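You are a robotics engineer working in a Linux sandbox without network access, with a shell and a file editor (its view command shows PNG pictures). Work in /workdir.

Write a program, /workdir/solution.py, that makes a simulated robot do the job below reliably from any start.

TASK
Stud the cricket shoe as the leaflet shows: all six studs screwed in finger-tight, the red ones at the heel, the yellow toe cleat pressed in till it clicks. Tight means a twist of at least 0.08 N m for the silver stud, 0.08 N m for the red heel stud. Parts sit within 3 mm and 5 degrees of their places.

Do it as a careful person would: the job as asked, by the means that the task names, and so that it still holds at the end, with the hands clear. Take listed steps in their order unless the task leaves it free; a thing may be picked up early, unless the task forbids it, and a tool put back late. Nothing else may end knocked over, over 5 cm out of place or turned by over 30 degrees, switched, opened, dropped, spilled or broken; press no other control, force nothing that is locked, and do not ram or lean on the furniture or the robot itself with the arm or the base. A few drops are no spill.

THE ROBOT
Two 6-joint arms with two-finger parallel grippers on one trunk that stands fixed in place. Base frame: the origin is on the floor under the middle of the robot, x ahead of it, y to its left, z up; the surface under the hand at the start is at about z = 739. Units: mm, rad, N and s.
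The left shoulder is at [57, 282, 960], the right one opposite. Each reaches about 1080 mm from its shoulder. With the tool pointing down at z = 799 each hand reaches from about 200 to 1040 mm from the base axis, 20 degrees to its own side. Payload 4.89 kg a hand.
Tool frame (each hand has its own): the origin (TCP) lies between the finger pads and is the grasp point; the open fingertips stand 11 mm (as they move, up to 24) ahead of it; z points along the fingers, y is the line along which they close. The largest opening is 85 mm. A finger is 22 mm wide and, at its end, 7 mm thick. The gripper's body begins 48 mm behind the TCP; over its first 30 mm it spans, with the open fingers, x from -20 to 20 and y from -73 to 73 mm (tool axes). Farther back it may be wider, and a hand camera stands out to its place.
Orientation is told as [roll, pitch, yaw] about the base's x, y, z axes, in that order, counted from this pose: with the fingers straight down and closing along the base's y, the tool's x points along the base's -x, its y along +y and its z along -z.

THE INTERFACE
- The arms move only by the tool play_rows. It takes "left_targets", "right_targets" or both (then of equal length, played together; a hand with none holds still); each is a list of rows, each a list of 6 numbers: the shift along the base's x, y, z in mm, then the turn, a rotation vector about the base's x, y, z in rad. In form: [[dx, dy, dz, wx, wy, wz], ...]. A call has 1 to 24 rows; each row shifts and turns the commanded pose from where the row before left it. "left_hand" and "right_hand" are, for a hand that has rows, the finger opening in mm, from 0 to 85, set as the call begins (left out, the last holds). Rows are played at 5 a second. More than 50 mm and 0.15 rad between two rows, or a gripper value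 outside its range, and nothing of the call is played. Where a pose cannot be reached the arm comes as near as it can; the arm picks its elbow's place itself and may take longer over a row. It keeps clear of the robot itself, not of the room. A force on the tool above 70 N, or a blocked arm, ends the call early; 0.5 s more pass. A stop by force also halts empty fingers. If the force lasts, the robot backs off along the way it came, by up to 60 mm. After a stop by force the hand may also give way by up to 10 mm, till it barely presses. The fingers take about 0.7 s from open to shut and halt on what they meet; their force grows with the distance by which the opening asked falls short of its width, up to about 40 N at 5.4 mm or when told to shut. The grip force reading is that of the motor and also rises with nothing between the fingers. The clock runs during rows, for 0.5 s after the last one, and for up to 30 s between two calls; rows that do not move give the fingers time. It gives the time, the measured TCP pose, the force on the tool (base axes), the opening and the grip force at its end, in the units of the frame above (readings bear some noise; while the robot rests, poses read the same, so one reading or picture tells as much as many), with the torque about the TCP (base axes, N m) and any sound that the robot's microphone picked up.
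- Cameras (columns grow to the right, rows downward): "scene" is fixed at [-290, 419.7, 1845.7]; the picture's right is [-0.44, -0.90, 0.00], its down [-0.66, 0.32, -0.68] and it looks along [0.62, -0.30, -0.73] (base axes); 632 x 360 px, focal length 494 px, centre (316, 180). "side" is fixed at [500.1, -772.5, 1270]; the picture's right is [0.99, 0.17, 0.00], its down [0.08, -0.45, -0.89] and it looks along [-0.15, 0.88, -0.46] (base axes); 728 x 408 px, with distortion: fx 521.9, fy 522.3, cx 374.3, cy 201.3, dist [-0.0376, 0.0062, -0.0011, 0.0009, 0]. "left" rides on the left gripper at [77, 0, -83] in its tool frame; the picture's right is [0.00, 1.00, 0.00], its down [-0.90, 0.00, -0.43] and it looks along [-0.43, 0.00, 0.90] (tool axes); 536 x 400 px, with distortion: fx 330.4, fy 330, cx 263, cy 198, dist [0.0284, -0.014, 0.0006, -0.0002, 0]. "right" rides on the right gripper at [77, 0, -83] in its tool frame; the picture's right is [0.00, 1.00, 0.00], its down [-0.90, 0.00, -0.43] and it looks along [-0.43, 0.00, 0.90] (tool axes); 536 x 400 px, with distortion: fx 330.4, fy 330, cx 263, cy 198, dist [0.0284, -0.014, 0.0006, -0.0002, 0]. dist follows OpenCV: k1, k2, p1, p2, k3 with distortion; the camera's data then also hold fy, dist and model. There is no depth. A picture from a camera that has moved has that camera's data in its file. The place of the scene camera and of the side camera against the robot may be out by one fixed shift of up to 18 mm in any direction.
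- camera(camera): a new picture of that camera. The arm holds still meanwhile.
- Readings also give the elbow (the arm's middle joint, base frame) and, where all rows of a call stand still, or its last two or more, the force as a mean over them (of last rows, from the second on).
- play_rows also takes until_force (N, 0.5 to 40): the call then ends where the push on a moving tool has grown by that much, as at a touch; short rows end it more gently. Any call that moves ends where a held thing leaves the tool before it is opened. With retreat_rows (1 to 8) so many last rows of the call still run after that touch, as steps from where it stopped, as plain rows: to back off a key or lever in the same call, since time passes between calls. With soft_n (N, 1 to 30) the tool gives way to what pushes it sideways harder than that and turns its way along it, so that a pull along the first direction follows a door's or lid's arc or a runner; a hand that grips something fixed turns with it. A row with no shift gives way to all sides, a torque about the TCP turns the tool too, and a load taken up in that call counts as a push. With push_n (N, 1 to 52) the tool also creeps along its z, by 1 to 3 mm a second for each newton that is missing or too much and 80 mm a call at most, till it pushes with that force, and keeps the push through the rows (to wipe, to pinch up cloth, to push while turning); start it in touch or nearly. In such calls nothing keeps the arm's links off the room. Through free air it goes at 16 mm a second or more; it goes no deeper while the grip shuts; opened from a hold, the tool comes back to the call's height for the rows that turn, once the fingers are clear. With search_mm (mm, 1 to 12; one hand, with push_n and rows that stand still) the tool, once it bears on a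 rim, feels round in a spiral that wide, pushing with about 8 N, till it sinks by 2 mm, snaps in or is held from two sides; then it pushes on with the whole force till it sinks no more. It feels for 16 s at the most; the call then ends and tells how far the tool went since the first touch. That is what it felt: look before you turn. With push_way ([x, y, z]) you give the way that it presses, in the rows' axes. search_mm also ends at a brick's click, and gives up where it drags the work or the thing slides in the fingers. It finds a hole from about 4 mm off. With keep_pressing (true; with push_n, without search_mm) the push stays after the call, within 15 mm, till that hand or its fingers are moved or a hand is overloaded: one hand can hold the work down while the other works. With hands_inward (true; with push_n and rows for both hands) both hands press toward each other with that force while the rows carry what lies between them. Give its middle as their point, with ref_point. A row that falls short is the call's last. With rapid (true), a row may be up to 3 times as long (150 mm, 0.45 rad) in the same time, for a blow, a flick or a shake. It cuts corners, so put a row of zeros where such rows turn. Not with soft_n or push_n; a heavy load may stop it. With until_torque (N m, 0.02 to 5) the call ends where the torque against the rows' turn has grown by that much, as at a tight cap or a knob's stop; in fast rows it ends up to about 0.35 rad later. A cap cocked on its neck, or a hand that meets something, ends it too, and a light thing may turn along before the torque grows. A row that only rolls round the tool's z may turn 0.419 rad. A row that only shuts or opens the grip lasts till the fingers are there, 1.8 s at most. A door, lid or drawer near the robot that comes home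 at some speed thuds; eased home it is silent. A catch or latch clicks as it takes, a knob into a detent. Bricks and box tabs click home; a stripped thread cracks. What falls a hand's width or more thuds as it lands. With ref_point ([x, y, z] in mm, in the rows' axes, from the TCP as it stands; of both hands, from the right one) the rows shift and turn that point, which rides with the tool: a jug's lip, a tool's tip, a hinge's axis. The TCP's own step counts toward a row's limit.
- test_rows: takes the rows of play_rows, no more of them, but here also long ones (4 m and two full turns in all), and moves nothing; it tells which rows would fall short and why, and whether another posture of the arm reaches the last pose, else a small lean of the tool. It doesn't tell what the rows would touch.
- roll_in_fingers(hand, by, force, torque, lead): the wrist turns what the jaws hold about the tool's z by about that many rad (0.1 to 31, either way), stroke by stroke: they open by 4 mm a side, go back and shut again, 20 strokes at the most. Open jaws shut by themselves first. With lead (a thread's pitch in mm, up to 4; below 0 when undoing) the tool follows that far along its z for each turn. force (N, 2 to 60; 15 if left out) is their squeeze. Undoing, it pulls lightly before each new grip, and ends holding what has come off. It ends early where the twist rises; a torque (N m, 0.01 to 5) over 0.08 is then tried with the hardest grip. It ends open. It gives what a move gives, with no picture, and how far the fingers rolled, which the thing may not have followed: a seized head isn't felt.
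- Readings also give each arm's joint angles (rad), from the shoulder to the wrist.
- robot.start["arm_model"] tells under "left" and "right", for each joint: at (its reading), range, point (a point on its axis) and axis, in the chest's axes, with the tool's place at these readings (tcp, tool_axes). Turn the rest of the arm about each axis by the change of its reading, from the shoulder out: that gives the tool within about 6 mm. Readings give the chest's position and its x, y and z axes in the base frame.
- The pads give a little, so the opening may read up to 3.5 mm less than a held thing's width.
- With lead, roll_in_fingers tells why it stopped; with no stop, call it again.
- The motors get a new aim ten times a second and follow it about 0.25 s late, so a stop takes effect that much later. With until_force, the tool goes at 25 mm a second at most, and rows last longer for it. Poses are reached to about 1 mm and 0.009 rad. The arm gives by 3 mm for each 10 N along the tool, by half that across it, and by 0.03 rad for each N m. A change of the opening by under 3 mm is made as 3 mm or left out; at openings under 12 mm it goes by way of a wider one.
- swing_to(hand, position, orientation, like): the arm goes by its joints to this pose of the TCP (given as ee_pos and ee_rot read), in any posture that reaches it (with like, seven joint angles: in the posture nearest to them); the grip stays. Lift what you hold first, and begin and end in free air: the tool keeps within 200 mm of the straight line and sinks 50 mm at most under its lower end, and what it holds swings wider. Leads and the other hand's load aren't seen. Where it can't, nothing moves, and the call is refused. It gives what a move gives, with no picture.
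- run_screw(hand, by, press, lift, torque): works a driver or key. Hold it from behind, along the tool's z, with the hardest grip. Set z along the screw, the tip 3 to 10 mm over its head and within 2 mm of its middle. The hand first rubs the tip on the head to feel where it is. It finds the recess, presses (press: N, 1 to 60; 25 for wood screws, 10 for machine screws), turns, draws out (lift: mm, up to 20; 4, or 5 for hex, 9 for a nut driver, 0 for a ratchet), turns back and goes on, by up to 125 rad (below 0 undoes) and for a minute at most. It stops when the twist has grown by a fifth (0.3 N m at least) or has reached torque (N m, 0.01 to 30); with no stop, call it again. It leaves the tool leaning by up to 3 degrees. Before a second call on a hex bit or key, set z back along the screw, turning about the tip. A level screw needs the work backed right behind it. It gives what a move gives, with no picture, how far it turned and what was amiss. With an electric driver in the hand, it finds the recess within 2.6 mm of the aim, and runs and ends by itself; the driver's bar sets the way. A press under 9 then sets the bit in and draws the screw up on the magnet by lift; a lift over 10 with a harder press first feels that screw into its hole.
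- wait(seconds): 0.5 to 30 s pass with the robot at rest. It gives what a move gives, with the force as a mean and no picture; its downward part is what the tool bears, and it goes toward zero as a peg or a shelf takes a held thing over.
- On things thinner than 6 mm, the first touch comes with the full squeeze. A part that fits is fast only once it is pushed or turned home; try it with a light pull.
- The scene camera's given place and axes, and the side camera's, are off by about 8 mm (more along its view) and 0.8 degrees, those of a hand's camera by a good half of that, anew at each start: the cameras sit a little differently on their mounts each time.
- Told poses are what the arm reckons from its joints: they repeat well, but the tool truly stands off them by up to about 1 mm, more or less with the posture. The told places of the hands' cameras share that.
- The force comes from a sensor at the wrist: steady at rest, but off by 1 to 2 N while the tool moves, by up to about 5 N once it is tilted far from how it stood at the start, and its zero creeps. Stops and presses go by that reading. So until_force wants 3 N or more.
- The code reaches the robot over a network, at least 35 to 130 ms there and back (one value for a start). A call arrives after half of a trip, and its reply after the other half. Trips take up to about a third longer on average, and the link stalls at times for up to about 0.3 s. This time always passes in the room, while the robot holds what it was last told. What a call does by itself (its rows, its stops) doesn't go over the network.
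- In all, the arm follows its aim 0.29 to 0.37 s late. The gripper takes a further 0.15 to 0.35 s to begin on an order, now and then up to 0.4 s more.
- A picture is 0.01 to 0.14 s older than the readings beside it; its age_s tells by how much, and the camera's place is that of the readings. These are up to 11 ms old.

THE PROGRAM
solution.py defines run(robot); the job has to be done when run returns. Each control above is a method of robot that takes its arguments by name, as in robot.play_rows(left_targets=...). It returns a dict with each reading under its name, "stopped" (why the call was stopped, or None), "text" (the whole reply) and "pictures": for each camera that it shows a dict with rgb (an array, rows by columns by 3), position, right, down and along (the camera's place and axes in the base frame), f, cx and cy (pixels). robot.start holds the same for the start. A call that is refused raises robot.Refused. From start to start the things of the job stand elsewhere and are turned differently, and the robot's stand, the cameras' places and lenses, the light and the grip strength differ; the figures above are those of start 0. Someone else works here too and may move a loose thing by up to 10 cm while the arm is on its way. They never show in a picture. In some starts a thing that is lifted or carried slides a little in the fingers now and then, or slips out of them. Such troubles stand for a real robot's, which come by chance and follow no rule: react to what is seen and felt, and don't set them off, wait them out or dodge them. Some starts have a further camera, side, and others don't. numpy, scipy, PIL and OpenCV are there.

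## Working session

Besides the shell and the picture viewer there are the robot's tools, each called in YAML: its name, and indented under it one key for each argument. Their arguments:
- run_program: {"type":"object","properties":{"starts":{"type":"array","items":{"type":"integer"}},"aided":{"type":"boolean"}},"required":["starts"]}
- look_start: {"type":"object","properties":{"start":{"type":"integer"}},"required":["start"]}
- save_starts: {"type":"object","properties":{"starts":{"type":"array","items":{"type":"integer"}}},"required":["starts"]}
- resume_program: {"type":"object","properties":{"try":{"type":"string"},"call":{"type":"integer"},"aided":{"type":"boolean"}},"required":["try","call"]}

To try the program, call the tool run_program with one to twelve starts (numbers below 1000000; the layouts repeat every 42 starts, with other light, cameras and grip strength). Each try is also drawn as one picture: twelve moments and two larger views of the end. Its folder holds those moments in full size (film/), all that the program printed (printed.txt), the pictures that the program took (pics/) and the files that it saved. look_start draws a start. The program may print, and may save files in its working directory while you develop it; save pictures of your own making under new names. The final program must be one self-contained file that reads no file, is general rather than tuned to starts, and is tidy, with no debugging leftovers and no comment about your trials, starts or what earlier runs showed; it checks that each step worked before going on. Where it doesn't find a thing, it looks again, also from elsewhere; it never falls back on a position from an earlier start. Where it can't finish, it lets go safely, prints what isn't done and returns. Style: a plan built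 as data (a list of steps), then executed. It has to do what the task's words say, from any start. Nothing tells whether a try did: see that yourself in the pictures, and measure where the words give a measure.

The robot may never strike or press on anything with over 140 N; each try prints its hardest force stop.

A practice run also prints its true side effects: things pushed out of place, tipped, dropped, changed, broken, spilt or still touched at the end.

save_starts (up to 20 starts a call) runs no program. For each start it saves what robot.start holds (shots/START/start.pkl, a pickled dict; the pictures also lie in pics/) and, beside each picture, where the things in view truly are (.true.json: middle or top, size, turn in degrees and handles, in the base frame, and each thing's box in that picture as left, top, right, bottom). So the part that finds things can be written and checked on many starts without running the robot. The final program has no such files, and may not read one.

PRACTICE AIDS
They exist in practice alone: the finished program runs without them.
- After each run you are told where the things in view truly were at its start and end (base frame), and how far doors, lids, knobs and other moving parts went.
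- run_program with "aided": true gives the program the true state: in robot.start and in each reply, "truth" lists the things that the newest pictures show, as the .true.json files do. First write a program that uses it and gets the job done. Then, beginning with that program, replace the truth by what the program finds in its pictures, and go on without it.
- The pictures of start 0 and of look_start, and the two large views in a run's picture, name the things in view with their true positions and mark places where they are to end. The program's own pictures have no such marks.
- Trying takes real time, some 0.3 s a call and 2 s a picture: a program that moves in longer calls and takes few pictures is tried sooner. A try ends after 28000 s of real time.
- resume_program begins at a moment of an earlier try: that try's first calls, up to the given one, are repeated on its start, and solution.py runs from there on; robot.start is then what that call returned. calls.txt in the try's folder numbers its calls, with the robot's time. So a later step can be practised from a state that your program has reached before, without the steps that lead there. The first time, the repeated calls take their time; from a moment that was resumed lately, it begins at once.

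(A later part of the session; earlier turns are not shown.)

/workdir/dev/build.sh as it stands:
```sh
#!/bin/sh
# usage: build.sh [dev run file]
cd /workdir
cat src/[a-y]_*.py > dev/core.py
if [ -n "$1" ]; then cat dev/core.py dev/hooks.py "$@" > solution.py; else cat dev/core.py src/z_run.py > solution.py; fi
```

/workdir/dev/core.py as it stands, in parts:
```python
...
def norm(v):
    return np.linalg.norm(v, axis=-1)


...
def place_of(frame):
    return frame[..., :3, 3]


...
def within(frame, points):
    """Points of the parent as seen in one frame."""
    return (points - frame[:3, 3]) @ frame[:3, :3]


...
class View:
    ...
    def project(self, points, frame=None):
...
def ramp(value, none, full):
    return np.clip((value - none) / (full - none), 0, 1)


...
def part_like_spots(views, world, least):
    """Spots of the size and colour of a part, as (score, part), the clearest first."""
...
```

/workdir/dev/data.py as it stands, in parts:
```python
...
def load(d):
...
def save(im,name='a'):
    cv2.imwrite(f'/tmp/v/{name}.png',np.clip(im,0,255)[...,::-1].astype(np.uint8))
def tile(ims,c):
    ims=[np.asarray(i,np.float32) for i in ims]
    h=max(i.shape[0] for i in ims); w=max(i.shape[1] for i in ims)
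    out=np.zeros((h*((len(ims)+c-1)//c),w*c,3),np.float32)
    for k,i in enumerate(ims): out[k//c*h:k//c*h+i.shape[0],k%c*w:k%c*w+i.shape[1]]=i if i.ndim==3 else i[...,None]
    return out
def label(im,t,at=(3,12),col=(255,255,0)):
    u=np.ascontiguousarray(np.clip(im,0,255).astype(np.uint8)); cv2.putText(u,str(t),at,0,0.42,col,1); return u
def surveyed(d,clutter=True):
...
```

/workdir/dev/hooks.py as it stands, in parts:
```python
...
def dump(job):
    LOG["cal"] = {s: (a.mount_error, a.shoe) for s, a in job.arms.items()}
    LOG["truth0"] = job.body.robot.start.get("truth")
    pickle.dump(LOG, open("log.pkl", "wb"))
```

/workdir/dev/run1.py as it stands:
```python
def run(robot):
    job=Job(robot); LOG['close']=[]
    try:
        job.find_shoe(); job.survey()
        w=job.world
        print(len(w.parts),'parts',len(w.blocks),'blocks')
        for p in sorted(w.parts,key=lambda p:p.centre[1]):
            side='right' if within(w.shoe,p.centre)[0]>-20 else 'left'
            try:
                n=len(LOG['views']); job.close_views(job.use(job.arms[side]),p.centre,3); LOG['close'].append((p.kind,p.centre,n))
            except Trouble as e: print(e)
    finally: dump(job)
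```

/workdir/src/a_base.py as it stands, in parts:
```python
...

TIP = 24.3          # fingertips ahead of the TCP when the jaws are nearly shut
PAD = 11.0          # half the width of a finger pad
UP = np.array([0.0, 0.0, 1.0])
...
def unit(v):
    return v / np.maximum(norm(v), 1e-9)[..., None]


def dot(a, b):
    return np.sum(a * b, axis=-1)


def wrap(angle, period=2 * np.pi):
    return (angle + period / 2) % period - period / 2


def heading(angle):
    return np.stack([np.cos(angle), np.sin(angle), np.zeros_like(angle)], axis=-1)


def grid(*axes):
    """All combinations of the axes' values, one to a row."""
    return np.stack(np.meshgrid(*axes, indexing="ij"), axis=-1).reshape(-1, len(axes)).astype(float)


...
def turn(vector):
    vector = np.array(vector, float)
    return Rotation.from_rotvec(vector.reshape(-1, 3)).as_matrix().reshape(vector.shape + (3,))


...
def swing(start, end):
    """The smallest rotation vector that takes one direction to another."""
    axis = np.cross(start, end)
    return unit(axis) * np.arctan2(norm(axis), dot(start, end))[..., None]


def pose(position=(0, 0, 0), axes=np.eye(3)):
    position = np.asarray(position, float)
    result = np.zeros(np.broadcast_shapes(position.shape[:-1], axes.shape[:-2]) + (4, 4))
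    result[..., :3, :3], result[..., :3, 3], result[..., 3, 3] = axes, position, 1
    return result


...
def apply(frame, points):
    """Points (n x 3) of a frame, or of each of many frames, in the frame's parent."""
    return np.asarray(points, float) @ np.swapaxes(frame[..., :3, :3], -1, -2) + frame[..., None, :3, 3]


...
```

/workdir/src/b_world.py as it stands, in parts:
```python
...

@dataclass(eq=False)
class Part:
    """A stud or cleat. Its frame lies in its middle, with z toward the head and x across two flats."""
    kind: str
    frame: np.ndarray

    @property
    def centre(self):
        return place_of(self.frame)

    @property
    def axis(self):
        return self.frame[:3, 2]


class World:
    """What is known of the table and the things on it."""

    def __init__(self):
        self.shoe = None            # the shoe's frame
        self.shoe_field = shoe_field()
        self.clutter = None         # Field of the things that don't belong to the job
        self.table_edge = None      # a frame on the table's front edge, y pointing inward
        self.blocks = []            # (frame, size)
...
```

run_program:
  starts: [0,3,7,8,9,10,13,25,27,31]
  aided: true

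```text
start 0: the program ran to its end; ended at 142 s after 77 calls; force stops 0; side effects: none; picture: runs/010_start0/film.png
truly, at the start (base frame, mm): silver stud middle [314.0, 106.0, 749.0], turned 20.0 degrees; silver stud middle [422.0, -49.0, 749.0], turned -107.0 degrees; silver stud middle [331.0, -182.0, 749.0], turned -40.0 degrees; silver stud middle [449.0, -242.0, 749.0], turned 22.0 degrees; red heel stud middle [434.0, 59.0, 747.0], turned -39.0 degrees; red heel stud middle [456.0, -185.0, 747.0], turned 73.0 degrees; yellow toe cleat middle [451.0, 18.0, 746.0], turned -40.0 degrees; long air duct middle [565.0, 345.0, 799.0], turned -82.0 degrees; short air duct middle [571.0, 275.0, 772.0], turned -82.0 degrees; orange nozzle middle [438.0, 340.0, 783.0], turned -87.0 degrees; boot warmer leaflet middle [749.0, 531.0, 872.0], turned -85.0 degrees; stud leaflet middle [770.0, 27.0, 872.0], turned -72.0 degrees; orange nozzle middle [399.0, 261.0, 783.0], turned -87.0 degrees; long stud block middle [391.0, -161.0, 748.0], turned -85.0 degrees; black riser middle [478.0, -365.0, 760.0], turned -81.0 degrees; dark side brush middle [601.0, -390.0, 755.0], turned -85.0 degrees
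truly, at the end (base frame, mm): silver stud middle [314.0, 106.0, 749.0], turned 20.0 degrees; silver stud middle [422.0, -49.0, 749.0], turned -107.0 degrees; silver stud middle [331.0, -182.0, 749.0], turned -40.0 degrees; silver stud middle [449.0, -242.0, 749.0], turned 22.0 degrees; red heel stud middle [434.0, 59.0, 747.0], turned -39.0 degrees; red heel stud middle [456.0, -185.0, 747.0], turned 73.0 degrees; yellow toe cleat middle [451.0, 18.0, 746.0], turned -40.0 degrees; short stud block middle [372.0, 68.0, 748.0], turned -85.0 degrees; orange nozzle middle [399.0, 261.0, 783.0], turned -87.0 degrees; long stud block middle [391.0, -161.0, 748.0], turned -85.0 degrees; orange nozzle middle [438.0, 340.0, 783.0], turned -87.0 degrees; short air duct middle [571.0, 275.0, 772.0], turned -82.0 degrees; long air duct middle [565.0, 345.0, 799.0], turned -82.0 degrees; filter hood middle [336.0, 436.0, 749.0], turned -85.0 degrees; flat tread brush middle [410.0, -511.0, 759.0], turned -87.0 degrees; stud leaflet middle [770.0, 27.0, 872.0], turned -72.0 degrees
8 parts 2 blocks
the left hand cannot get a close view

start 3: the program ran to its end; ended at 147 s after 72 calls; force stops 0; side effects: none; picture: runs/010_start3/film.png
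truly, at the start (base frame, mm): silver stud middle [435.0, 121.0, 744.0], turned 97.0 degrees; silver stud middle [521.0, -69.0, 744.0], turned -103.0 degrees; silver stud middle [543.0, -121.0, 744.0], turned 145.0 degrees; silver stud middle [489.0, -301.0, 744.0], turned 16.0 degrees; red heel stud middle [567.0, 54.0, 742.0], turned 93.0 degrees; red heel stud middle [398.0, -235.0, 742.0], turned -7.0 degrees; yellow toe cleat middle [439.0, 57.0, 742.0], turned 120.0 degrees; orange nozzle middle [606.0, 295.0, 778.0], turned -99.0 degrees; long air duct middle [731.0, 275.0, 795.0], turned -94.0 degrees; orange nozzle middle [552.0, 226.0, 778.0], turned -99.0 degrees; long stud block middle [471.0, -182.0, 743.0], turned -100.0 degrees; black riser middle [506.0, -403.0, 756.0], turned -93.0 degrees; orange clamp knob middle [416.0, -403.0, 743.0], turned -97.0 degrees; boot warmer base middle [696.0, 450.0, 762.0], turned -97.0 degrees; short air duct middle [723.0, 206.0, 767.0], turned -94.0 degrees; filter hood middle [525.0, 410.0, 745.0], turned -97.0 degrees
truly, at the end (base frame, mm): silver stud middle [435.0, 121.0, 744.0], turned 97.0 degrees; silver stud middle [521.0, -69.0, 744.0], turned -103.0 degrees; silver stud middle [543.0, -121.0, 744.0], turned 145.0 degrees; silver stud middle [489.0, -301.0, 744.0], turned 16.0 degrees; red heel stud middle [567.0, 54.0, 742.0], turned 93.0 degrees; red heel stud middle [398.0, -235.0, 742.0], turned -7.0 degrees; yellow toe cleat middle [439.0, 57.0, 742.0], turned 120.0 degrees; short stud block middle [485.0, 82.0, 743.0], turned -97.0 degrees; orange nozzle middle [552.0, 226.0, 778.0], turned -99.0 degrees; orange nozzle middle [606.0, 295.0, 778.0], turned -99.0 degrees; long stud block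 middle [471.0, -182.0, 743.0], turned -100.0 degrees; filter hood middle [525.0, 410.0, 745.0], turned -97.0 degrees; short air duct middle [723.0, 206.0, 767.0], turned -94.0 degrees; long air duct middle [731.0, 275.0, 795.0], turned -94.0 degrees; charcoal filter middle [539.0, 529.0, 759.0], turned -93.0 degrees; boot warmer base middle [696.0, 450.0, 762.0], turned -97.0 degrees
7 parts 2 blocks
the right hand has no free way
the right hand has no free way

start 7: the program ran to its end; ended at 124 s after 76 calls; force stops 0; side effects: none; picture: runs/010_start7/film.png
truly, at the start (base frame, mm): silver stud middle [702.0, 115.0, 755.0], turned -41.0 degrees; silver stud middle [685.0, -95.0, 755.0], turned 21.0 degrees; silver stud middle [694.0, -159.0, 755.0], turned 121.0 degrees; silver stud middle [551.0, -240.0, 755.0], turned -58.0 degrees; red heel stud middle [711.0, -7.0, 754.0], turned -164.0 degrees; red heel stud middle [658.0, -234.0, 753.0], turned -77.0 degrees; yellow toe cleat middle [705.0, -42.0, 752.0], turned 163.0 degrees; orange nozzle middle [684.0, 239.0, 789.0], turned -95.0 degrees; long stud block middle [618.0, -179.0, 754.0], turned -93.0 degrees; short stud block middle [630.0, 51.0, 754.0], turned -93.0 degrees; orange clamp knob middle [585.0, -397.0, 753.0], turned -93.0 degrees
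truly, at the end (base frame, mm): silver stud middle [702.0, 115.0, 755.0], turned -41.0 degrees; silver stud middle [685.0, -95.0, 755.0], turned 21.0 degrees; silver stud middle [694.0, -159.0, 755.0], turned 121.0 degrees; silver stud middle [551.0, -240.0, 755.0], turned -58.0 degrees; red heel stud middle [711.0, -7.0, 754.0], turned -164.0 degrees; red heel stud middle [658.0, -234.0, 753.0], turned -77.0 degrees; yellow toe cleat middle [705.0, -42.0, 752.0], turned 163.0 degrees; short stud block middle [630.0, 51.0, 754.0], turned -93.0 degrees; orange nozzle middle [684.0, 239.0, 789.0], turned -95.0 degrees; short air duct middle [856.0, 229.0, 778.0], turned -90.0 degrees; orange nozzle middle [733.0, 311.0, 789.0], turned -95.0 degrees; long air duct middle [860.0, 299.0, 805.0], turned -90.0 degrees; long stud block middle [618.0, -179.0, 754.0], turned -93.0 degrees; filter hood middle [646.0, 421.0, 755.0], turned -93.0 degrees; stud leaflet middle [969.0, -155.0, 878.0], turned -92.0 degrees; boot warmer base middle [814.0, 471.0, 773.0], turned -93.0 degrees
7 parts 2 blocks

start 8: the program ran to its end; ended at 123 s after 76 calls; force stops 0; side effects: none; picture: runs/010_start8/film.png
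truly, at the start (base frame, mm): silver stud middle [720.0, 142.0, 747.0], turned -96.0 degrees; silver stud middle [648.0, -51.0, 747.0], turned 149.0 degrees; silver stud middle [708.0, -124.0, 745.0], turned -90.0 degrees; silver stud middle [619.0, -255.0, 745.0], turned 100.0 degrees; red heel stud middle [741.0, 99.0, 745.0], turned -119.0 degrees; red heel stud middle [750.0, -159.0, 745.0], turned -175.0 degrees; yellow toe cleat middle [733.0, 1.0, 744.0], turned 141.0 degrees; orange nozzle middle [692.0, 268.0, 781.0], turned -87.0 degrees
truly, at the end (base frame, mm): silver stud middle [720.0, 142.0, 747.0], turned -96.0 degrees; silver stud middle [648.0, -51.0, 747.0], turned 149.0 degrees; silver stud middle [708.0, -124.0, 745.0], turned -90.0 degrees; silver stud middle [619.0, -255.0, 745.0], turned 100.0 degrees; red heel stud middle [741.0, 99.0, 745.0], turned -119.0 degrees; red heel stud middle [750.0, -159.0, 745.0], turned -175.0 degrees; yellow toe cleat middle [733.0, 1.0, 744.0], turned 141.0 degrees; short stud block middle [666.0, 74.0, 746.0], turned -85.0 degrees; orange nozzle middle [692.0, 268.0, 781.0], turned -87.0 degrees; orange nozzle middle [730.0, 346.0, 781.0], turned -87.0 degrees; short air duct middle [863.0, 283.0, 770.0], turned -82.0 degrees; long air duct middle [857.0, 352.0, 797.0], turned -82.0 degrees; filter hood middle [628.0, 442.0, 747.0], turned -85.0 degrees; long stud block middle [665.0, -169.0, 746.0], turned -70.0 degrees; stud leaflet middle [1017.0, 17.0, 869.0], turned -89.0 degrees; boot warmer base middle [787.0, 517.0, 765.0], turned -85.0 degrees
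7 parts 2 blocks

start 9: the program ran to its end; ended at 134 s after 76 calls; force stops 0; side effects: none; picture: runs/010_start9/film.png
truly, at the start (base frame, mm): silver stud middle [367.0, 136.0, 754.0], turned -2.0 degrees; silver stud middle [334.0, -137.0, 755.0], turned 82.0 degrees; silver stud middle [299.0, -187.0, 755.0], turned 172.0 degrees; silver stud middle [324.0, -298.0, 755.0], turned 167.0 degrees; red heel stud middle [375.0, -41.0, 753.0], turned -75.0 degrees; red heel stud middle [436.0, -239.0, 753.0], turned -140.0 degrees; yellow toe cleat middle [310.0, -93.0, 753.0], turned -151.0 degrees; long stud block middle [389.0, -223.0, 755.0], turned -88.0 degrees; long air duct middle [588.0, 273.0, 806.0], turned -85.0 degrees; black riser middle [465.0, -431.0, 767.0], turned -84.0 degrees; orange nozzle middle [418.0, 198.0, 790.0], turned -90.0 degrees; short air duct middle [590.0, 203.0, 779.0], turned -85.0 degrees; orange nozzle middle [461.0, 275.0, 790.0], turned -90.0 degrees; dark side brush middle [586.0, -462.0, 762.0], turned -88.0 degrees; orange clamp knob middle [375.0, -444.0, 754.0], turned -88.0 degrees
truly, at the end (base frame, mm): silver stud middle [367.0, 136.0, 754.0], turned -2.0 degrees; silver stud middle [334.0, -137.0, 755.0], turned 82.0 degrees; silver stud middle [299.0, -187.0, 755.0], turned 172.0 degrees; silver stud middle [324.0, -298.0, 755.0], turned 167.0 degrees; red heel stud middle [375.0, -41.0, 753.0], turned -75.0 degrees; red heel stud middle [436.0, -239.0, 753.0], turned -140.0 degrees; yellow toe cleat middle [310.0, -93.0, 753.0], turned -151.0 degrees; short stud block middle [386.0, 38.0, 755.0], turned -77.0 degrees; orange nozzle middle [418.0, 198.0, 790.0],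 turned -90.0 degrees; orange nozzle middle [461.0, 275.0, 790.0], turned -90.0 degrees; short air duct middle [590.0, 203.0, 779.0], turned -85.0 degrees; long air duct middle [588.0, 273.0, 806.0], turned -85.0 degrees; long stud block middle [389.0, -223.0, 755.0], turned -88.0 degrees; boot warmer base middle [528.0, 441.0, 774.0], turned -88.0 degrees; flat tread brush middle [390.0, -573.0, 766.0], turned -90.0 degrees; black riser middle [465.0, -431.0, 767.0], turned -84.0 degrees
7 parts 2 blocks

start 10: the program ran to its end; ended at 118 s after 75 calls; force stops 0; side effects: none; picture: runs/010_start10/film.png
truly, at the start (base frame, mm): silver stud middle [713.0, 105.0, 752.0], turned 143.0 degrees; silver stud middle [671.0, -99.0, 750.0], turned 82.0 degrees; silver stud middle [555.0, -89.0, 752.0], turned 127.0 degrees; silver stud middle [606.0, -263.0, 752.0], turned 86.0 degrees; red heel stud middle [632.0, 48.0, 767.0], turned -97.0 degrees; red heel stud middle [670.0, -163.0, 750.0], turned 22.0 degrees; yellow toe cleat middle [569.0, 56.0, 749.0], turned 61.0 degrees; black riser middle [653.0, -348.0, 763.0], turned -93.0 degrees; orange clamp knob middle [563.0, -347.0, 750.0], turned -97.0 degrees; long stud block middle [614.0, -136.0, 751.0], turned -96.0 degrees; flat tread brush middle [558.0, -478.0, 762.0], turned -99.0 degrees; dark side brush middle [769.0, -396.0, 758.0], turned -97.0 degrees
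truly, at the end (base frame, mm): silver stud middle [713.0, 105.0, 752.0], turned 143.0 degrees; silver stud middle [671.0, -99.0, 750.0], turned 82.0 degrees; silver stud middle [555.0, -89.0, 752.0], turned 127.0 degrees; silver stud middle [606.0, -263.0, 752.0], turned 86.0 degrees; red heel stud middle [632.0, 48.0, 767.0], turned -97.0 degrees; red heel stud middle [670.0, -163.0, 750.0], turned 22.0 degrees; yellow toe cleat middle [569.0, 56.0, 749.0], turned 61.0 degrees; short stud block middle [632.0, 48.0, 751.0], turned -97.0 degrees; orange nozzle middle [699.0, 282.0, 786.0], turned -99.0 degrees; short air duct middle [870.0, 261.0, 775.0], turned -94.0 degrees; long stud block middle [614.0, -136.0, 751.0], turned -96.0 degrees; orange nozzle middle [753.0, 351.0, 786.0], turned -99.0 degrees; stud leaflet middle [959.0, -53.0, 874.0], turned -99.0 degrees; long air duct middle [878.0, 331.0, 802.0], turned -94.0 degrees; filter hood middle [672.0, 465.0, 752.0], turned -97.0 degrees; boot warmer base middle [843.0, 506.0, 770.0], turned -97.0 degrees
7 parts 2 blocks

start 13: the program ran to its end; ended at 140 s after 79 calls; force stops 0; side effects: none; picture: runs/010_start13/film.png
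truly, at the start (base frame, mm): silver stud middle [401.0, 214.0, 743.0], turned 164.0 degrees; silver stud middle [472.0, -27.0, 743.0], turned 49.0 degrees; silver stud middle [358.0, -77.0, 743.0], turned -11.0 degrees; silver stud middle [308.0, -117.0, 743.0], turned 1.0 degrees; red heel stud middle [347.0, 101.0, 741.0], turned -18.0 degrees; red heel stud middle [571.0, -187.0, 744.0], turned 12.0 degrees; yellow toe cleat middle [387.0, -32.0, 741.0], turned -140.0 degrees; orange nozzle middle [468.0, 300.0, 777.0], turned -96.0 degrees; stud leaflet middle [740.0, -73.0, 866.0], turned -97.0 degrees; orange nozzle middle [518.0, 372.0, 777.0], turned -96.0 degrees; long stud block middle [524.0, -179.0, 742.0], turned -115.0 degrees; long air duct middle [644.0, 358.0, 794.0], turned -91.0 degrees; short air duct middle [639.0, 288.0, 766.0], turned -91.0 degrees; black riser middle [452.0, -330.0, 755.0], turned -90.0 degrees; dark side brush middle [569.0, -373.0, 749.0], turned -94.0 degrees; short stud block middle [414.0, 41.0, 742.0], turned -88.0 degrees
truly, at the end (base frame, mm): silver stud middle [401.0, 214.0, 743.0], turned 164.0 degrees; silver stud middle [472.0, -27.0, 743.0], turned 49.0 degrees; silver stud middle [358.0, -77.0, 743.0], turned -11.0 degrees; silver stud middle [308.0, -117.0, 743.0], turned 1.0 degrees; red heel stud middle [347.0, 101.0, 741.0], turned -18.0 degrees; red heel stud middle [571.0, -187.0, 744.0], turned 12.0 degrees; yellow toe cleat middle [387.0, -32.0, 741.0], turned -140.0 degrees; orange nozzle middle [468.0, 300.0, 777.0], turned -96.0 degrees; short stud block middle [414.0, 41.0, 742.0], turned -88.0 degrees; orange nozzle middle [518.0, 372.0, 777.0], turned -96.0 degrees; short air duct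 middle [639.0, 288.0, 766.0], turned -91.0 degrees; long air duct middle [644.0, 358.0, 794.0], turned -91.0 degrees; filter hood middle [432.0, 483.0, 744.0], turned -94.0 degrees; boot warmer base middle [601.0, 531.0, 761.0], turned -94.0 degrees; long stud block middle [524.0, -179.0, 742.0], turned -115.0 degrees; stud leaflet middle [740.0, -73.0, 866.0], turned -97.0 degrees
7 parts 2 blocks

start 25: the program ran to its end; ended at 128 s after 77 calls; force stops 0; side effects: none; picture: runs/010_start25/film.png
truly, at the start (base frame, mm): silver stud middle [810.0, 147.0, 754.0], turned 21.0 degrees; silver stud middle [836.0, -114.0, 754.0], turned -156.0 degrees; silver stud middle [960.0, -84.0, 754.0], turned 166.0 degrees; silver stud middle [929.0, -208.0, 754.0], turned -86.0 degrees; red heel stud middle [738.0, -3.0, 752.0], turned -133.0 degrees; red heel stud middle [978.0, -137.0, 752.0], turned -173.0 degrees; yellow toe cleat middle [863.0, 60.0, 752.0], turned 103.0 degrees; orange nozzle middle [656.0, 247.0, 789.0], turned -52.0 degrees; orange nozzle middle [642.0, 333.0, 789.0], turned -52.0 degrees; filter hood middle [504.0, 354.0, 755.0], turned -50.0 degrees
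truly, at the end (base frame, mm): silver stud middle [810.0, 147.0, 754.0], turned 21.0 degrees; silver stud middle [836.0, -114.0, 754.0], turned -156.0 degrees; silver stud middle [960.0, -84.0, 754.0], turned 166.0 degrees; silver stud middle [929.0, -208.0, 754.0], turned -86.0 degrees; red heel stud middle [738.0, -3.0, 752.0], turned -133.0 degrees; red heel stud middle [978.0, -137.0, 752.0], turned -173.0 degrees; yellow toe cleat middle [863.0, 60.0, 752.0], turned 103.0 degrees; short stud block middle [744.0, 74.0, 754.0], turned -69.0 degrees; orange nozzle middle [656.0, 247.0, 789.0], turned -52.0 degrees; long stud block middle [893.0, -104.0, 754.0], turned -50.0 degrees; orange nozzle middle [642.0, 333.0, 789.0], turned -52.0 degrees; short air duct middle [788.0, 357.0, 778.0], turned -47.0 degrees; long air duct middle [743.0, 410.0, 805.0], turned -47.0 degrees; filter hood middle [504.0, 354.0, 755.0], turned -50.0 degrees; stud leaflet middle [1169.0, 175.0, 877.0], turned -32.0 degrees
7 parts 2 blocks

start 27: the program ran to its end; ended at 139 s after 79 calls; force stops 0; side effects: none; picture: runs/010_start27/film.png
truly, at the start (base frame, mm): silver stud middle [447.0, 134.0, 740.0], turned -1.0 degrees; silver stud middle [434.0, -29.0, 739.0], turned 111.0 degrees; silver stud middle [330.0, -126.0, 739.0], turned 102.0 degrees; silver stud middle [389.0, -287.0, 740.0], turned 118.0 degrees; red heel stud middle [377.0, 30.0, 738.0], turned -41.0 degrees; red heel stud middle [467.0, -166.0, 738.0], turned -173.0 degrees; yellow toe cleat middle [384.0, -24.0, 738.0], turned 77.0 degrees; orange nozzle middle [428.0, 280.0, 774.0], turned -88.0 degrees; long air duct middle [594.0, 363.0, 791.0], turned -83.0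 degrees; orange nozzle middle [467.0, 359.0, 774.0], turned -88.0 degrees; short air duct middle [600.0, 293.0, 763.0], turned -83.0 degrees; short stud block middle [352.0, 87.0, 739.0], turned -106.0 degrees; stud leaflet middle [763.0, 6.0, 863.0], turned -85.0 degrees
truly, at the end (base frame, mm): silver stud middle [447.0, 134.0, 740.0], turned -1.0 degrees; silver stud middle [434.0, -29.0, 739.0], turned 111.0 degrees; silver stud middle [330.0, -126.0, 739.0], turned 102.0 degrees; silver stud middle [328.0, -244.0, 739.0], turned -167.0 degrees; red heel stud middle [377.0, 30.0, 738.0], turned -41.0 degrees; red heel stud middle [467.0, -166.0, 738.0], turned -173.0 degrees; yellow toe cleat middle [384.0, -24.0, 738.0], turned 77.0 degrees; short stud block middle [352.0, 87.0, 739.0], turned -106.0 degrees; orange nozzle middle [428.0, 280.0, 774.0], turned -88.0 degrees; orange nozzle middle [467.0, 359.0, 774.0], turned -88.0 degrees; short air duct middle [600.0, 293.0, 763.0], turned -83.0 degrees; long air duct middle [594.0, 363.0, 791.0], turned -83.0 degrees; long stud block middle [401.0, -159.0, 739.0], turned -85.0 degrees; filter hood middle [366.0, 455.0, 741.0], turned -86.0 degrees; stud leaflet middle [763.0, 6.0, 863.0], turned -85.0 degrees; boot warmer base middle [526.0, 528.0, 758.0], turned -86.0 degrees
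7 parts 2 blocks

start 31: the program ran to its end; ended at 121 s after 75 calls; force stops 0; side effects: none; picture: runs/010_start31/film.png
truly, at the start (base frame, mm): silver stud middle [733.0, 128.0, 742.0], turned -119.0 degrees; silver stud middle [643.0, -49.0, 742.0], turned 13.0 degrees; silver stud middle [607.0, -142.0, 742.0], turned -25.0 degrees; silver stud middle [691.0, -288.0, 742.0], turned -157.0 degrees; red heel stud middle [748.0, 92.0, 741.0], turned 56.0 degrees; red heel stud middle [715.0, -236.0, 741.0], turned -1.0 degrees; yellow toe cleat middle [664.0, 85.0, 742.0], turned -89.0 degrees; orange nozzle middle [722.0, 295.0, 777.0], turned -92.0 degrees; orange nozzle middle [766.0, 370.0, 777.0], turned -92.0 degrees; short stud block middle [668.0, 162.0, 742.0], turned -87.0 degrees; filter hood middle [672.0, 474.0, 743.0], turned -90.0 degrees; long air duct middle [893.0, 365.0, 793.0], turned -87.0 degrees; short air duct middle [893.0, 295.0, 766.0], turned -87.0 degrees
truly, at the end (base frame, mm): silver stud middle [733.0, 128.0, 742.0], turned -119.0 degrees; silver stud middle [643.0, -49.0, 742.0], turned 13.0 degrees; silver stud middle [607.0, -142.0, 742.0], turned -25.0 degrees; silver stud middle [691.0, -288.0, 742.0], turned -157.0 degrees; red heel stud middle [748.0, 92.0, 741.0], turned 56.0 degrees; red heel stud middle [715.0, -236.0, 741.0], turned -1.0 degrees; yellow toe cleat middle [664.0, 85.0, 742.0], turned -89.0 degrees; short stud block middle [668.0, 162.0, 742.0], turned -87.0 degrees; orange nozzle middle [722.0, 295.0, 777.0], turned -92.0 degrees; orange nozzle middle [766.0, 370.0, 777.0], turned -92.0 degrees; short air duct middle [893.0, 295.0, 766.0], turned -87.0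 degrees; long air duct middle [893.0, 365.0, 793.0], turned -87.0 degrees; long stud block middle [681.0, -126.0, 742.0], turned -90.0 degrees; filter hood middle [672.0, 474.0, 743.0], turned -90.0 degrees; boot warmer base middle [837.0, 535.0, 761.0], turned -90.0 degrees; stud leaflet middle [1118.0, 82.0, 865.0], turned -87.0 degrees
7 parts 2 blocks
```

```bash
cd /workdir; cut -c1-130 runs/010_start3/trace.txt | sed -n 48,58p; python - <<'E'
import sys; sys.path.insert(0,'dev')
from data import *
ims=[]
for s in (0,3,8,9,13,25,27,31,7):
    L,V,w=surveyed(f'runs/010_start{s}',s==0)
    if s==0: print([(round(v,2),p.kind,within(w.shoe,p.centre)) for v,p in part_like_spots(V[:15],w,.27) if abs(within(w.shoe,p.centre)[0])<250][7:12])
    for kind,c,n in L['close']:
        t=min(V[n].truth[:7],key=lambda t:norm(t['centre']-c))
        if kind=='silver' and t['tilt']==0 and np.random.rand()<.55: continue
        if kind!='silver' and t['tilt'] in(99,90) and np.random.rand()<.7: continue
        for v in V[n:n+3]:
            q=v.project(c); k=norm(place_of(v.frame)-c)/165; r=int(84/k)
            ims.append(label(cv2.resize(cv2.getRectSubPix(v.rgb,(r,r),tuple(map(float,q))),(130,130),interpolation=cv2.INTER_CUBIC),f"{s} {t['tilt']} {k*165:.0f}"))
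save(tile(ims,15))
E
```

```text
48 114.1 r travel<park<use 23 [389.2, -500.0, 1198.9] [0.0, 0.0, 0.0] F [-0.5, 0.9, -0.6] Tz -0.01 w 85.2 0.0
49 120.0 l travel<close_views<run 24 [477.0, -63.9, 808.4] [0.075, 0.309, -3.117] F [-0.1, 0.5, 1.0] Tz -0.06 w 85.2 0.0
50 camera left view 20
51 122.5 l travel<close_views<run 7 [457.8, -90.2, 783.8] [0.281, 0.709, -2.475] F [1.4, 0.7, 1.5] Tz -0.13 w 85.2 0.1
52 camera left view 21
53 124.8 l travel<close_views<run 7 [477.9, -73.0, 807.8] [0.527, 0.002, -2.0] F [0.0, 0.6, 0.0] Tz -0.08 w 85.2 0.1
54 camera left view 22
55 127.4 l travel<close_views<run 7 [525.0, 31.0, 802.0] [-0.002, 0.42, -2.616] F [0.4, -0.2, 1.0] Tz -0.05 w 85.2 0.0
56 camera left view 23
57 129.7 l travel<close_views<run 7 [537.4, 81.1, 808.7] [0.382, 0.105, -3.051] F [0.4, 0.5, -0.1] Tz -0.03 w 85.2 0.1
58 camera left view 24
[(np.float32(0.5), 'silver', array([-244.,  110.,   10.])), (np.float32(0.31), 'silver', array([-210.,  114.,   10.])), (np.float32(0.29), 'silver', array([-162.,  128.,   10.])), (np.float32(0.29), 'silver', array([148., 208.,  10.])), (np.float32(0.27), 'silver', array([-88., -22.,  19.]))]
```

View /tmp/v/a.png

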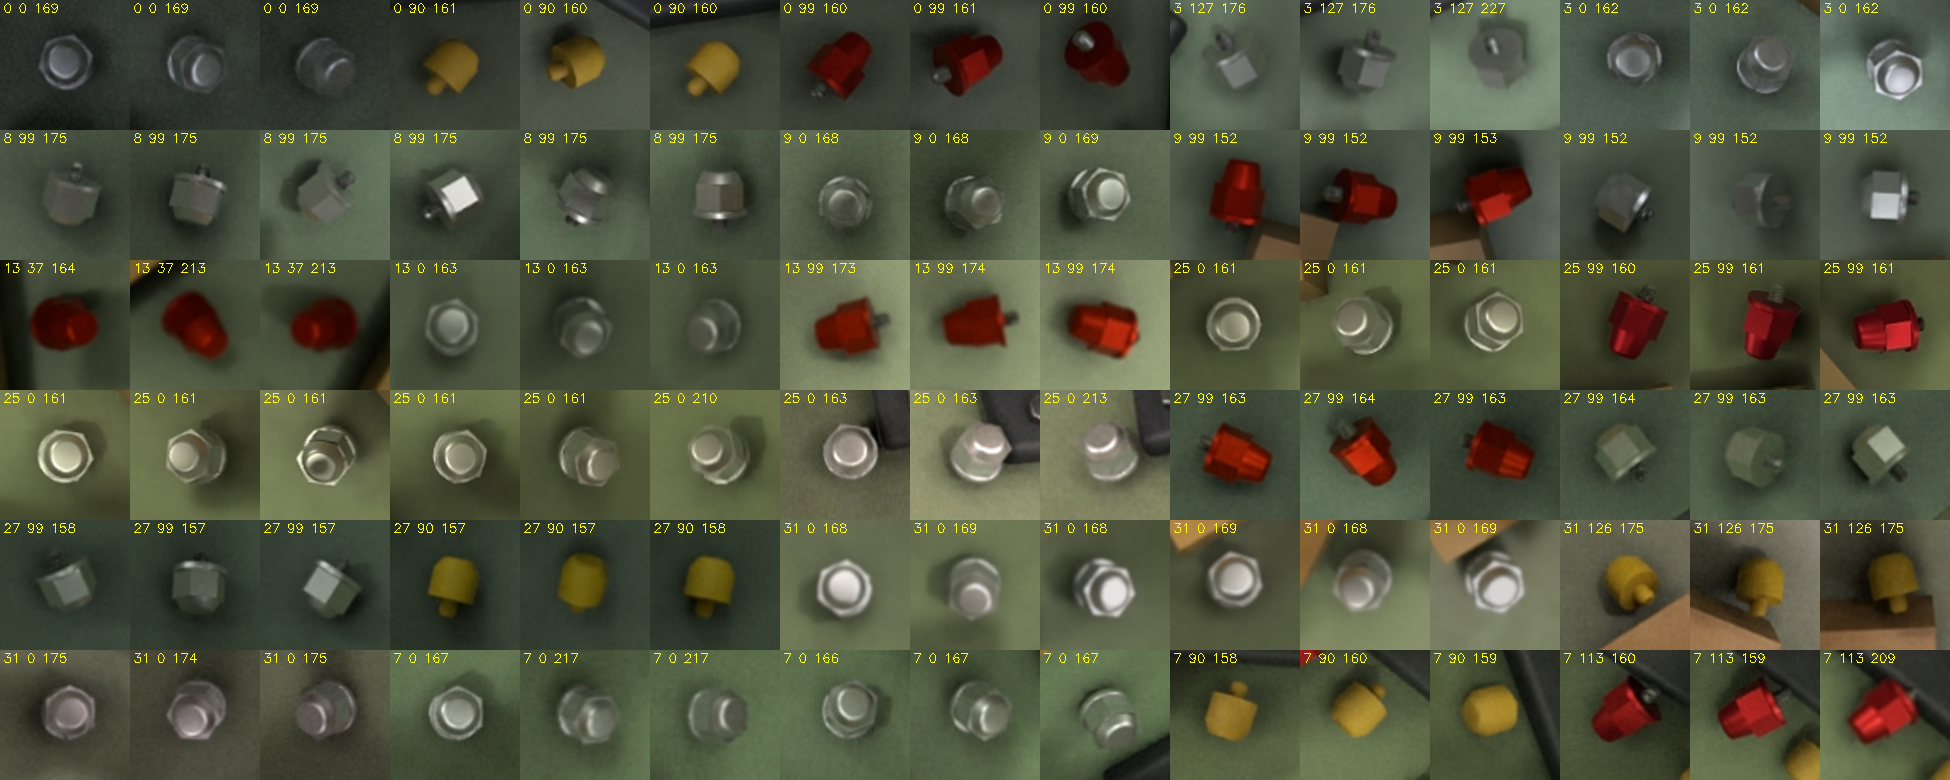

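```bash
cd /workdir && python - <<'E'
s=open('src/a_base.py').read()
s=s.replace('''TIP = 24.3 ''','''# A part is a stack of pieces, each (from, to, radius there, radius here), measured from the
# tip of its stem. A stud's third piece is six-sided, with that radius at its corners.
Shape = namedtuple("Shape", "pieces threaded resting_tilts")
STUD_BASE = [(0, 5.5, 2.5, 2.5), (5.5, 7, 9, 9), (7, 16, 8.66, 8.66)]
SHAPES = {
    "silver": Shape(np.array(STUD_BASE + [(16, 19.5, 7, 4.9)]), True, np.radians([0, 37, 99, 127, 180])),
    "red": Shape(np.array(STUD_BASE + [(16, 24.5, 7, 4.4)]), True, np.radians([0, 37, 99, 113, 180])),
    "yellow": Shape(np.array([(0, 5, 2.5, 2.5), (5, 14.5, 7.5, 7.5), (14.5, 18, 7.5, 5.2)]), False,
                    np.radians([0, 43, 90, 126, 180])),
}

TIP = 24.3 ''')
open('src/a_base.py','w').write(s)
s=open('src/b_world.py').read()
a=s.index("@dataclass(eq=False)\nclass Part"); b=s.index("class World")
s=s[:a]+'''@dataclass(eq=False)
class Part:
    """A stud or cleat. Its frame lies at its waist, with z toward the head and x across two flats."""
    kind: str
    frame: np.ndarray

    @property
    def centre(self):
        return place_of(self.frame)

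    @property
    def axis(self):
        return self.frame[:3, 2]

    @property
    def tilt(self):
        return np.arccos(np.clip(self.axis[2], -1, 1))


'''+s[b:]
open('src/b_world.py','w').write(s)
s=open('src/a_base.py').read()
s=s.replace("\nTIP = 24.3 ","WAIST = 11.5        # from the tip of a part's stem to where it is held\n\nTIP = 24.3 ")
open('src/a_base.py','w').write(s)
E
cat > src/e_pose.py <<'E'


# ---------------------------------------------------------------- how a part lies

FLATS = heading(np.arange(3) * np.pi / 3)


def depth_in_part(shape, points):
    """How deep points of a part's frame lie inside it; below zero outside."""
    height, depth = points[..., 2] + WAIST, -np.inf
    for k, (low, high, low_radius, high_radius) in enumerate(shape.pieces):
        if shape.threaded and k == 2:
            side = low_radius * np.cos(np.pi / 6) - np.abs(points @ FLATS.T).max(axis=-1)
        else:
            side = np.interp(height, (low, high), (low_radius, high_radius)) - np.hypot(points[..., 0], points[..., 1])
        depth = np.maximum(depth, np.minimum(side, np.minimum(height - low, high - height) + 0.1))
    return depth


def part_edges(shape, sights):
    """Short pieces of the edges seen from directions in the part's frame: middles and spans."""
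    ends = []
    beside = np.arctan2(sights[:, 1], sights[:, 0])[:, None] + (np.pi / 2, -np.pi / 2)
    around = np.linspace(0, 2 * np.pi, 25) + np.zeros((len(sights), 1))
    rims = set()
    for k, (low, high, low_radius, high_radius) in enumerate(shape.pieces):
        six_sided = shape.threaded and k == 2
        rims |= {(low, low_radius, six_sided), (high, high_radius, six_sided)}
        t = np.linspace(0, 1, 2 + int((high - low) / 2))[:, None]
        lines = (heading(around[:, 2::4] if six_sided else beside)[:, :, None] * (low_radius + t * (high_radius - low_radius))
                 + UP * (low + t * (high - low)))
        ends.append([part.reshape(len(sights), -1, 3) for part in (lines[:, :, :-1], lines[:, :, 1:])])
    for height, radius, six_sided in sorted(rims):
        scale = np.cos(np.pi / 6) / np.cos(wrap(around, np.pi / 3)) if six_sided else np.ones_like(around)
        rim = (heading(around) * radius * scale[..., None] + UP * height)[:, ::1 if radius > 4 else 3]
        ends.append([rim[:, :-1], rim[:, 1:]])
    first, last = np.concatenate(ends, axis=2) - UP * WAIST
    middles = (first + last) / 2
    hidden = np.any([depth_in_part(shape, middles + sights[:, None] * far) > 0.15
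                     for far in (0.7, 1.6, 3, 4.5, 6.5, 9, 12)], axis=0)
    return middles, (last - first) * ~hidden[..., None]


def edge_directions(view, blur):
    """Per pixel, the direction across an edge as a doubled angle, with a length from 0 to 1."""
    planes = cv2.GaussianBlur(np.log(view.rgb + 25), (0, 0), 0.6)
    light = planes.mean(axis=2, keepdims=True)
    planes = np.dstack([light, 1.5 * cv2.GaussianBlur(planes - light, (0, 0), 0.8)])
    dx, dy = (cv2.Scharr(planes, cv2.CV_32F, *order) / 32 for order in ((1, 0), (0, 1)))
    power = (dx * dx + dy * dy).sum(axis=2)
    scale = 0.5 * power + 0.5 * cv2.dilate(power, np.ones((3, 3))) + 8 * np.median(power) + 1e-4
    field = np.dstack([(dx * dx - dy * dy).sum(axis=2), 2 * (dx * dy).sum(axis=2)]) / scale[..., None]
    return cv2.GaussianBlur(field, (0, 0), blur)


def outline_in(view, shape, frames):
    """For each frame, the part's edges in a picture: pixels, and doubled directions weighted by length."""
    sights = unit(np.einsum("ni,nij->nj", place_of(view.frame) - place_of(frames), frames[:, :3, :3]))
    middles, spans = part_edges(shape, sights)
    first, last = (view.project(apply(frames, middles + side * spans)) for side in (-0.5, 0.5))
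    span = (last - first) @ (1, 1j) * norm(place_of(view.frame) - place_of(frames[0])) / view.lens[0, 0]
    doubled = -span * span / (np.abs(span) + 1e-9)
    return np.float32(first + last) / 2, np.dstack([doubled.real, doubled.imag])


def agreement(views, fields, shape, frames):
    """How well the edges of a part at each of the frames agree with those in the views."""
    total = length = 0
    for view, field in zip(views, fields):
        pixels, weights = outline_in(view, shape, frames)
        total += dot(cv2.remap(field, pixels, None, cv2.INTER_LINEAR), weights).sum(axis=1)
        length += norm(weights).sum(axis=1)
    return total / np.sqrt(length * 150 * len(views))


def polish(views, fields, shape, frame, spread, rounds=7):
    """The best frame near a first guess, by a random search that narrows; and its score."""
    random, spread = np.random.default_rng(0), np.array(spread, float)
    for _ in range(rounds):
        steps = random.normal(size=(20, 6)) * spread
        steps = np.vstack([steps, -steps])
        scores = agreement(views, fields, shape, pose(place_of(frame) + steps[:, :3], turn(steps[:, 3:]) @ frame[:3, :3]))
        step = np.average(steps[np.argsort(scores)[-8:]], axis=0, weights=np.arange(1, 9))
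        frame = pose(place_of(frame) + step[:3], turn(step[3:]) @ frame[:3, :3])
        spread *= 0.8
    return frame, agreement(views, fields, shape, frame[None])[0]


def meeting_point(views, pixels, guess):
    """Where the rays through one pixel of each view come closest, for many sets of pixels."""
    matrix, vector = 1e-3 * np.eye(3), 1e-3 * guess
    for view, spots in zip(views, pixels):
        rays = view.rays(spots)
        across = np.eye(3) - rays[:, :, None] * rays[:, None]
        matrix, vector = matrix + across, vector + across @ place_of(view.frame)
    return np.linalg.solve(matrix, vector[..., None])[..., 0]


def fit_part(views, kind, guess):
    """The frame of a part that lies within a few mm of a guess, and how well it matches."""
    shape = SHAPES[kind]
    angles = [(yaw, tilt, spin) for tilt in np.r_[shape.resting_tilts, np.radians([18, 60, 78, 152])]
              for yaw in np.arange(0, 2 * np.pi if np.sin(tilt) > 0.1 else np.pi / 3, np.pi / 15)
              for spin in ((0, np.pi / 6) if shape.threaded and 0 < tilt < 1.2 else (0,))]
    frames = pose(guess, Rotation.from_euler("ZYZ", angles).as_matrix())
    shifts, spots = np.float32(grid(range(-12, 13), range(-12, 13))), []
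    coarse, fine = ([edge_directions(view, blur) for view in views] for blur in (0.9, 0.4))
    for view, field in zip(views, coarse):
        best = [np.argmax(cv2.remap(field, pixels[shown] + shifts[:, None], None, cv2.INTER_NEAREST)
                          .reshape(len(shifts), -1) @ weights[shown].ravel())
                for pixels, weights in zip(*outline_in(view, shape, frames)) for shown in [norm(weights) > 0]]
        spots.append(view.project(guess) + shifts[best])
    frames[:, :3, 3] = meeting_point(views, spots, guess)
    scores, results = agreement(views, coarse, shape, frames), []
    for _ in range(5):
        frame = frames[scores.argmax()]
        scores[frames[:, :3, 2] @ frame[:3, 2] > 0.96] = -1
        frame, score = polish(views, fine, shape, frame, (0.25, 0.25, 0.5, 0.06, 0.06, 0.06))
        unrest = np.abs(shape.resting_tilts - Part(kind, frame).tilt).min()
        results.append((score * (1 - 0.07 * ramp(unrest, 0.06, 0.2)), frame))
    return polish(views, fine, shape, max(results, key=lambda result: result[0])[1], (0.12, 0.12, 0.3, 0.03, 0.03, 0.03))
E
dev/build.sh dev/run1.py; cat > dev/mk_close.py <<'E'
from data import *
S=[]
for d in sorted(glob.glob('runs/010_*')):
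    L,V,w=surveyed(d,False)
    for kind,c,n in L['close']:
        ts=[min(v.truth[:7],key=lambda t:norm(t['centre']-c)) for v in V[n:n+3]]
        if norm(ts[2]['centre']-c)>15: print('moved',d,n,[t['centre'] for t in ts]); continue
        for v in V[n:n+3]: v.shows=v.clear=None
        S.append((d[14:],kind,c,V[n:n+3],ts[0],L['cal'][V[n].side][1]))
pickle.dump(S,open('/tmp/close.pkl','wb'))
E
python dev/mk_close.py; cat > dev/t_pose.py <<'E'
from data import *
from multiprocessing import Pool
cv2.setNumThreads(1)
S=pickle.load(open('/tmp/close.pkl','rb')); n=int(sys.argv[1])
def one(k):
    d,kind,c,V,t,shoe=S[k]; return fit_part(V[:n],kind,c)
t0=time.time()
with Pool(2) as p: R=p.map(one,range(len(S)))
print('time each',(time.time()-t0)/len(S)*2); E={}
for (d,kind,c,V,t,shoe),(f,sc) in zip(S,R):
    p=Part(kind,f); L=SHAPES[kind].pieces[-1,1]; e=p.centre+p.axis*(L/2-WAIST)-t['centre']
    ax=heading(np.radians(t['yaw']))*np.sin(np.radians(t['tilt']))+UP*np.cos(np.radians(t['tilt'])); ang=np.degrees(norm(swing(ax,p.axis)))
    spin=wrap(np.degrees(np.arctan2(f[1,0],f[0,0]))-t['yaw'],60) if t['tilt']==0 else 0
    E.setdefault((kind,t['tilt']),[]).append(np.r_[e,ang,abs(spin),sc,p.centre[2]-shoe[2,3]])
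    if ang>7 or norm(e)>2.6: print(d,kind,t['tilt'],t['yaw'],e,round(ang),round(np.degrees(p.tilt)),round(sc,2))
for k,e in sorted(E.items()): e=np.array(e); print(k,len(e),e.mean(0),e.std(0),'min',round(e[:,5].min(),2))
pickle.dump(R,open('/tmp/fits.pkl','wb'))
E
OMP_NUM_THREADS=1 python dev/t_pose.py 3
```

```text
moved runs/010_start27 15 [[389.0, -287.0, 740.0], [389.0, -287.0, 740.0], [328.0, -244.0, 739.0]]
time each 2.064462313011511
13 red 37 12.0 [ 0.44  0.48 -0.6 ] 19 36 0.67
13 yellow 90 -140.0 [-0.02  0.71 -0.48] 90 90 0.42
25 red 99 -133.0 [0.47 0.71 0.64] 83 98 0.52
27 silver 99 102.0 [ 0.54 -0.    0.25] 93 97 0.46
27 silver 99 111.0 [ 0.35 -0.21  0.02] 93 98 0.4
3 yellow 90 120.0 [-0.09  0.56 -0.49] 90 92 0.43
31 silver 0 -157.0 [1.6  0.46 2.26] 0 0 0.69
31 yellow 126 -89.0 [ 0.67 -0.6   0.13] 12 126 0.43
7 red 113 -164.0 [ 0.05 -0.29 -0.04] 37 112 0.5
8 silver 99 100.0 [ 0.22  0.25 -0.03] 83 98 0.41
9 yellow 90 -151.0 [-1.52 -0.54 -0.16] 85 7 0.44
9 red 99 -75.0 [0.06 0.38 0.54] 83 98 0.5
9 silver 99 -2.0 [ 0.01 -0.3  -0.58] 161 100 0.4
('red', 0) 1 [-0.41  0.12 -0.59  0.26  2.51  0.73 23.79] [0. 0. 0. 0. 0. 0. 0.] min 0.73
('red', 37) 1 [ 0.44  0.48 -0.6  18.67  0.    0.67  9.6 ] [0. 0. 0. 0. 0. 0. 0.] min 0.67
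('red', 99) 16 [ 0.34  0.12 -0.05 11.31  0.    0.5   7.66] [ 0.52  0.45  0.52 27.17  0.    0.03  0.42] min 0.45
('red', 113) 1 [ 0.05 -0.29 -0.04 36.67  0.    0.5   9.35] [0. 0. 0. 0. 0. 0. 0.] min 0.5
('silver', 0) 31 [ 0.32  0.19  0.44  1.68  1.19  0.59 11.71] [0.5  0.42 0.64 0.97 0.72 0.06 0.33] min 0.47
('silver', 99) 6 [ 0.23 -0.03  0.07 71.92  0.    0.4   7.87] [ 0.28  0.25  0.43 56.61  0.    0.04  0.42] min 0.33
('silver', 127) 1 [-0.62  1.41 -0.17  0.75  0.    0.39  8.26] [0. 0. 0. 0. 0. 0. 0.] min 0.39
('yellow', 90) 9 [-0.19  0.1   0.18 30.25  0.    0.44  7.72] [ 0.59  0.44  0.47 41.03  0.    0.01  0.91] min 0.42
('yellow', 126) 1 [ 0.67 -0.6   0.13 12.39  0.    0.43  7.53] [0. 0. 0. 0. 0. 0. 0.] min 0.43
```

```bash
cd /workdir && cat >> dev/data.py <<'E'
def overlay(v,kind,f,text='',size=160,half=20):
    c=place_of(f); q=v.project(c); r=int(2*half*330/norm(place_of(v.frame)-c)); k=size/r
    im=cv2.resize(cv2.getRectSubPix(v.rgb,(r,r),tuple(map(float,q))),(size,size),interpolation=cv2.INTER_CUBIC)
    im=label(im*min(2.2,230/im.max()),text)
    px,w=outline_in(v,SHAPES[kind],f[None])
    for p in px[0][norm(w[0])>0]:
        x,y=np.rint((p-q)*k+size/2-.5).astype(int)
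        if 0<=x<size and 0<=y<size: im[y,x]=(0,255,255)
    return im
E
python - <<'E'
import sys; sys.path.insert(0,'dev')
from data import *
S=pickle.load(open('/tmp/close.pkl','rb')); R=pickle.load(open('/tmp/fits.pkl','rb')); ims=[]
for (d,kind,c,V,t,shoe),(f,sc) in zip(S,R):
    if (kind=='silver' and t['tilt']) or (d,t['yaw']) in (('13',12),('13',-140),('25',-133),('3',120),('31',-89),('7',-164),('9',-151),('9',-75),('31',-157)):
        ims+=[overlay(v,kind,f,f"{d} {t['tilt']} {t['yaw']:.0f}") for v in V]
save(tile(ims,12))
E
```

```text
(no output)
```

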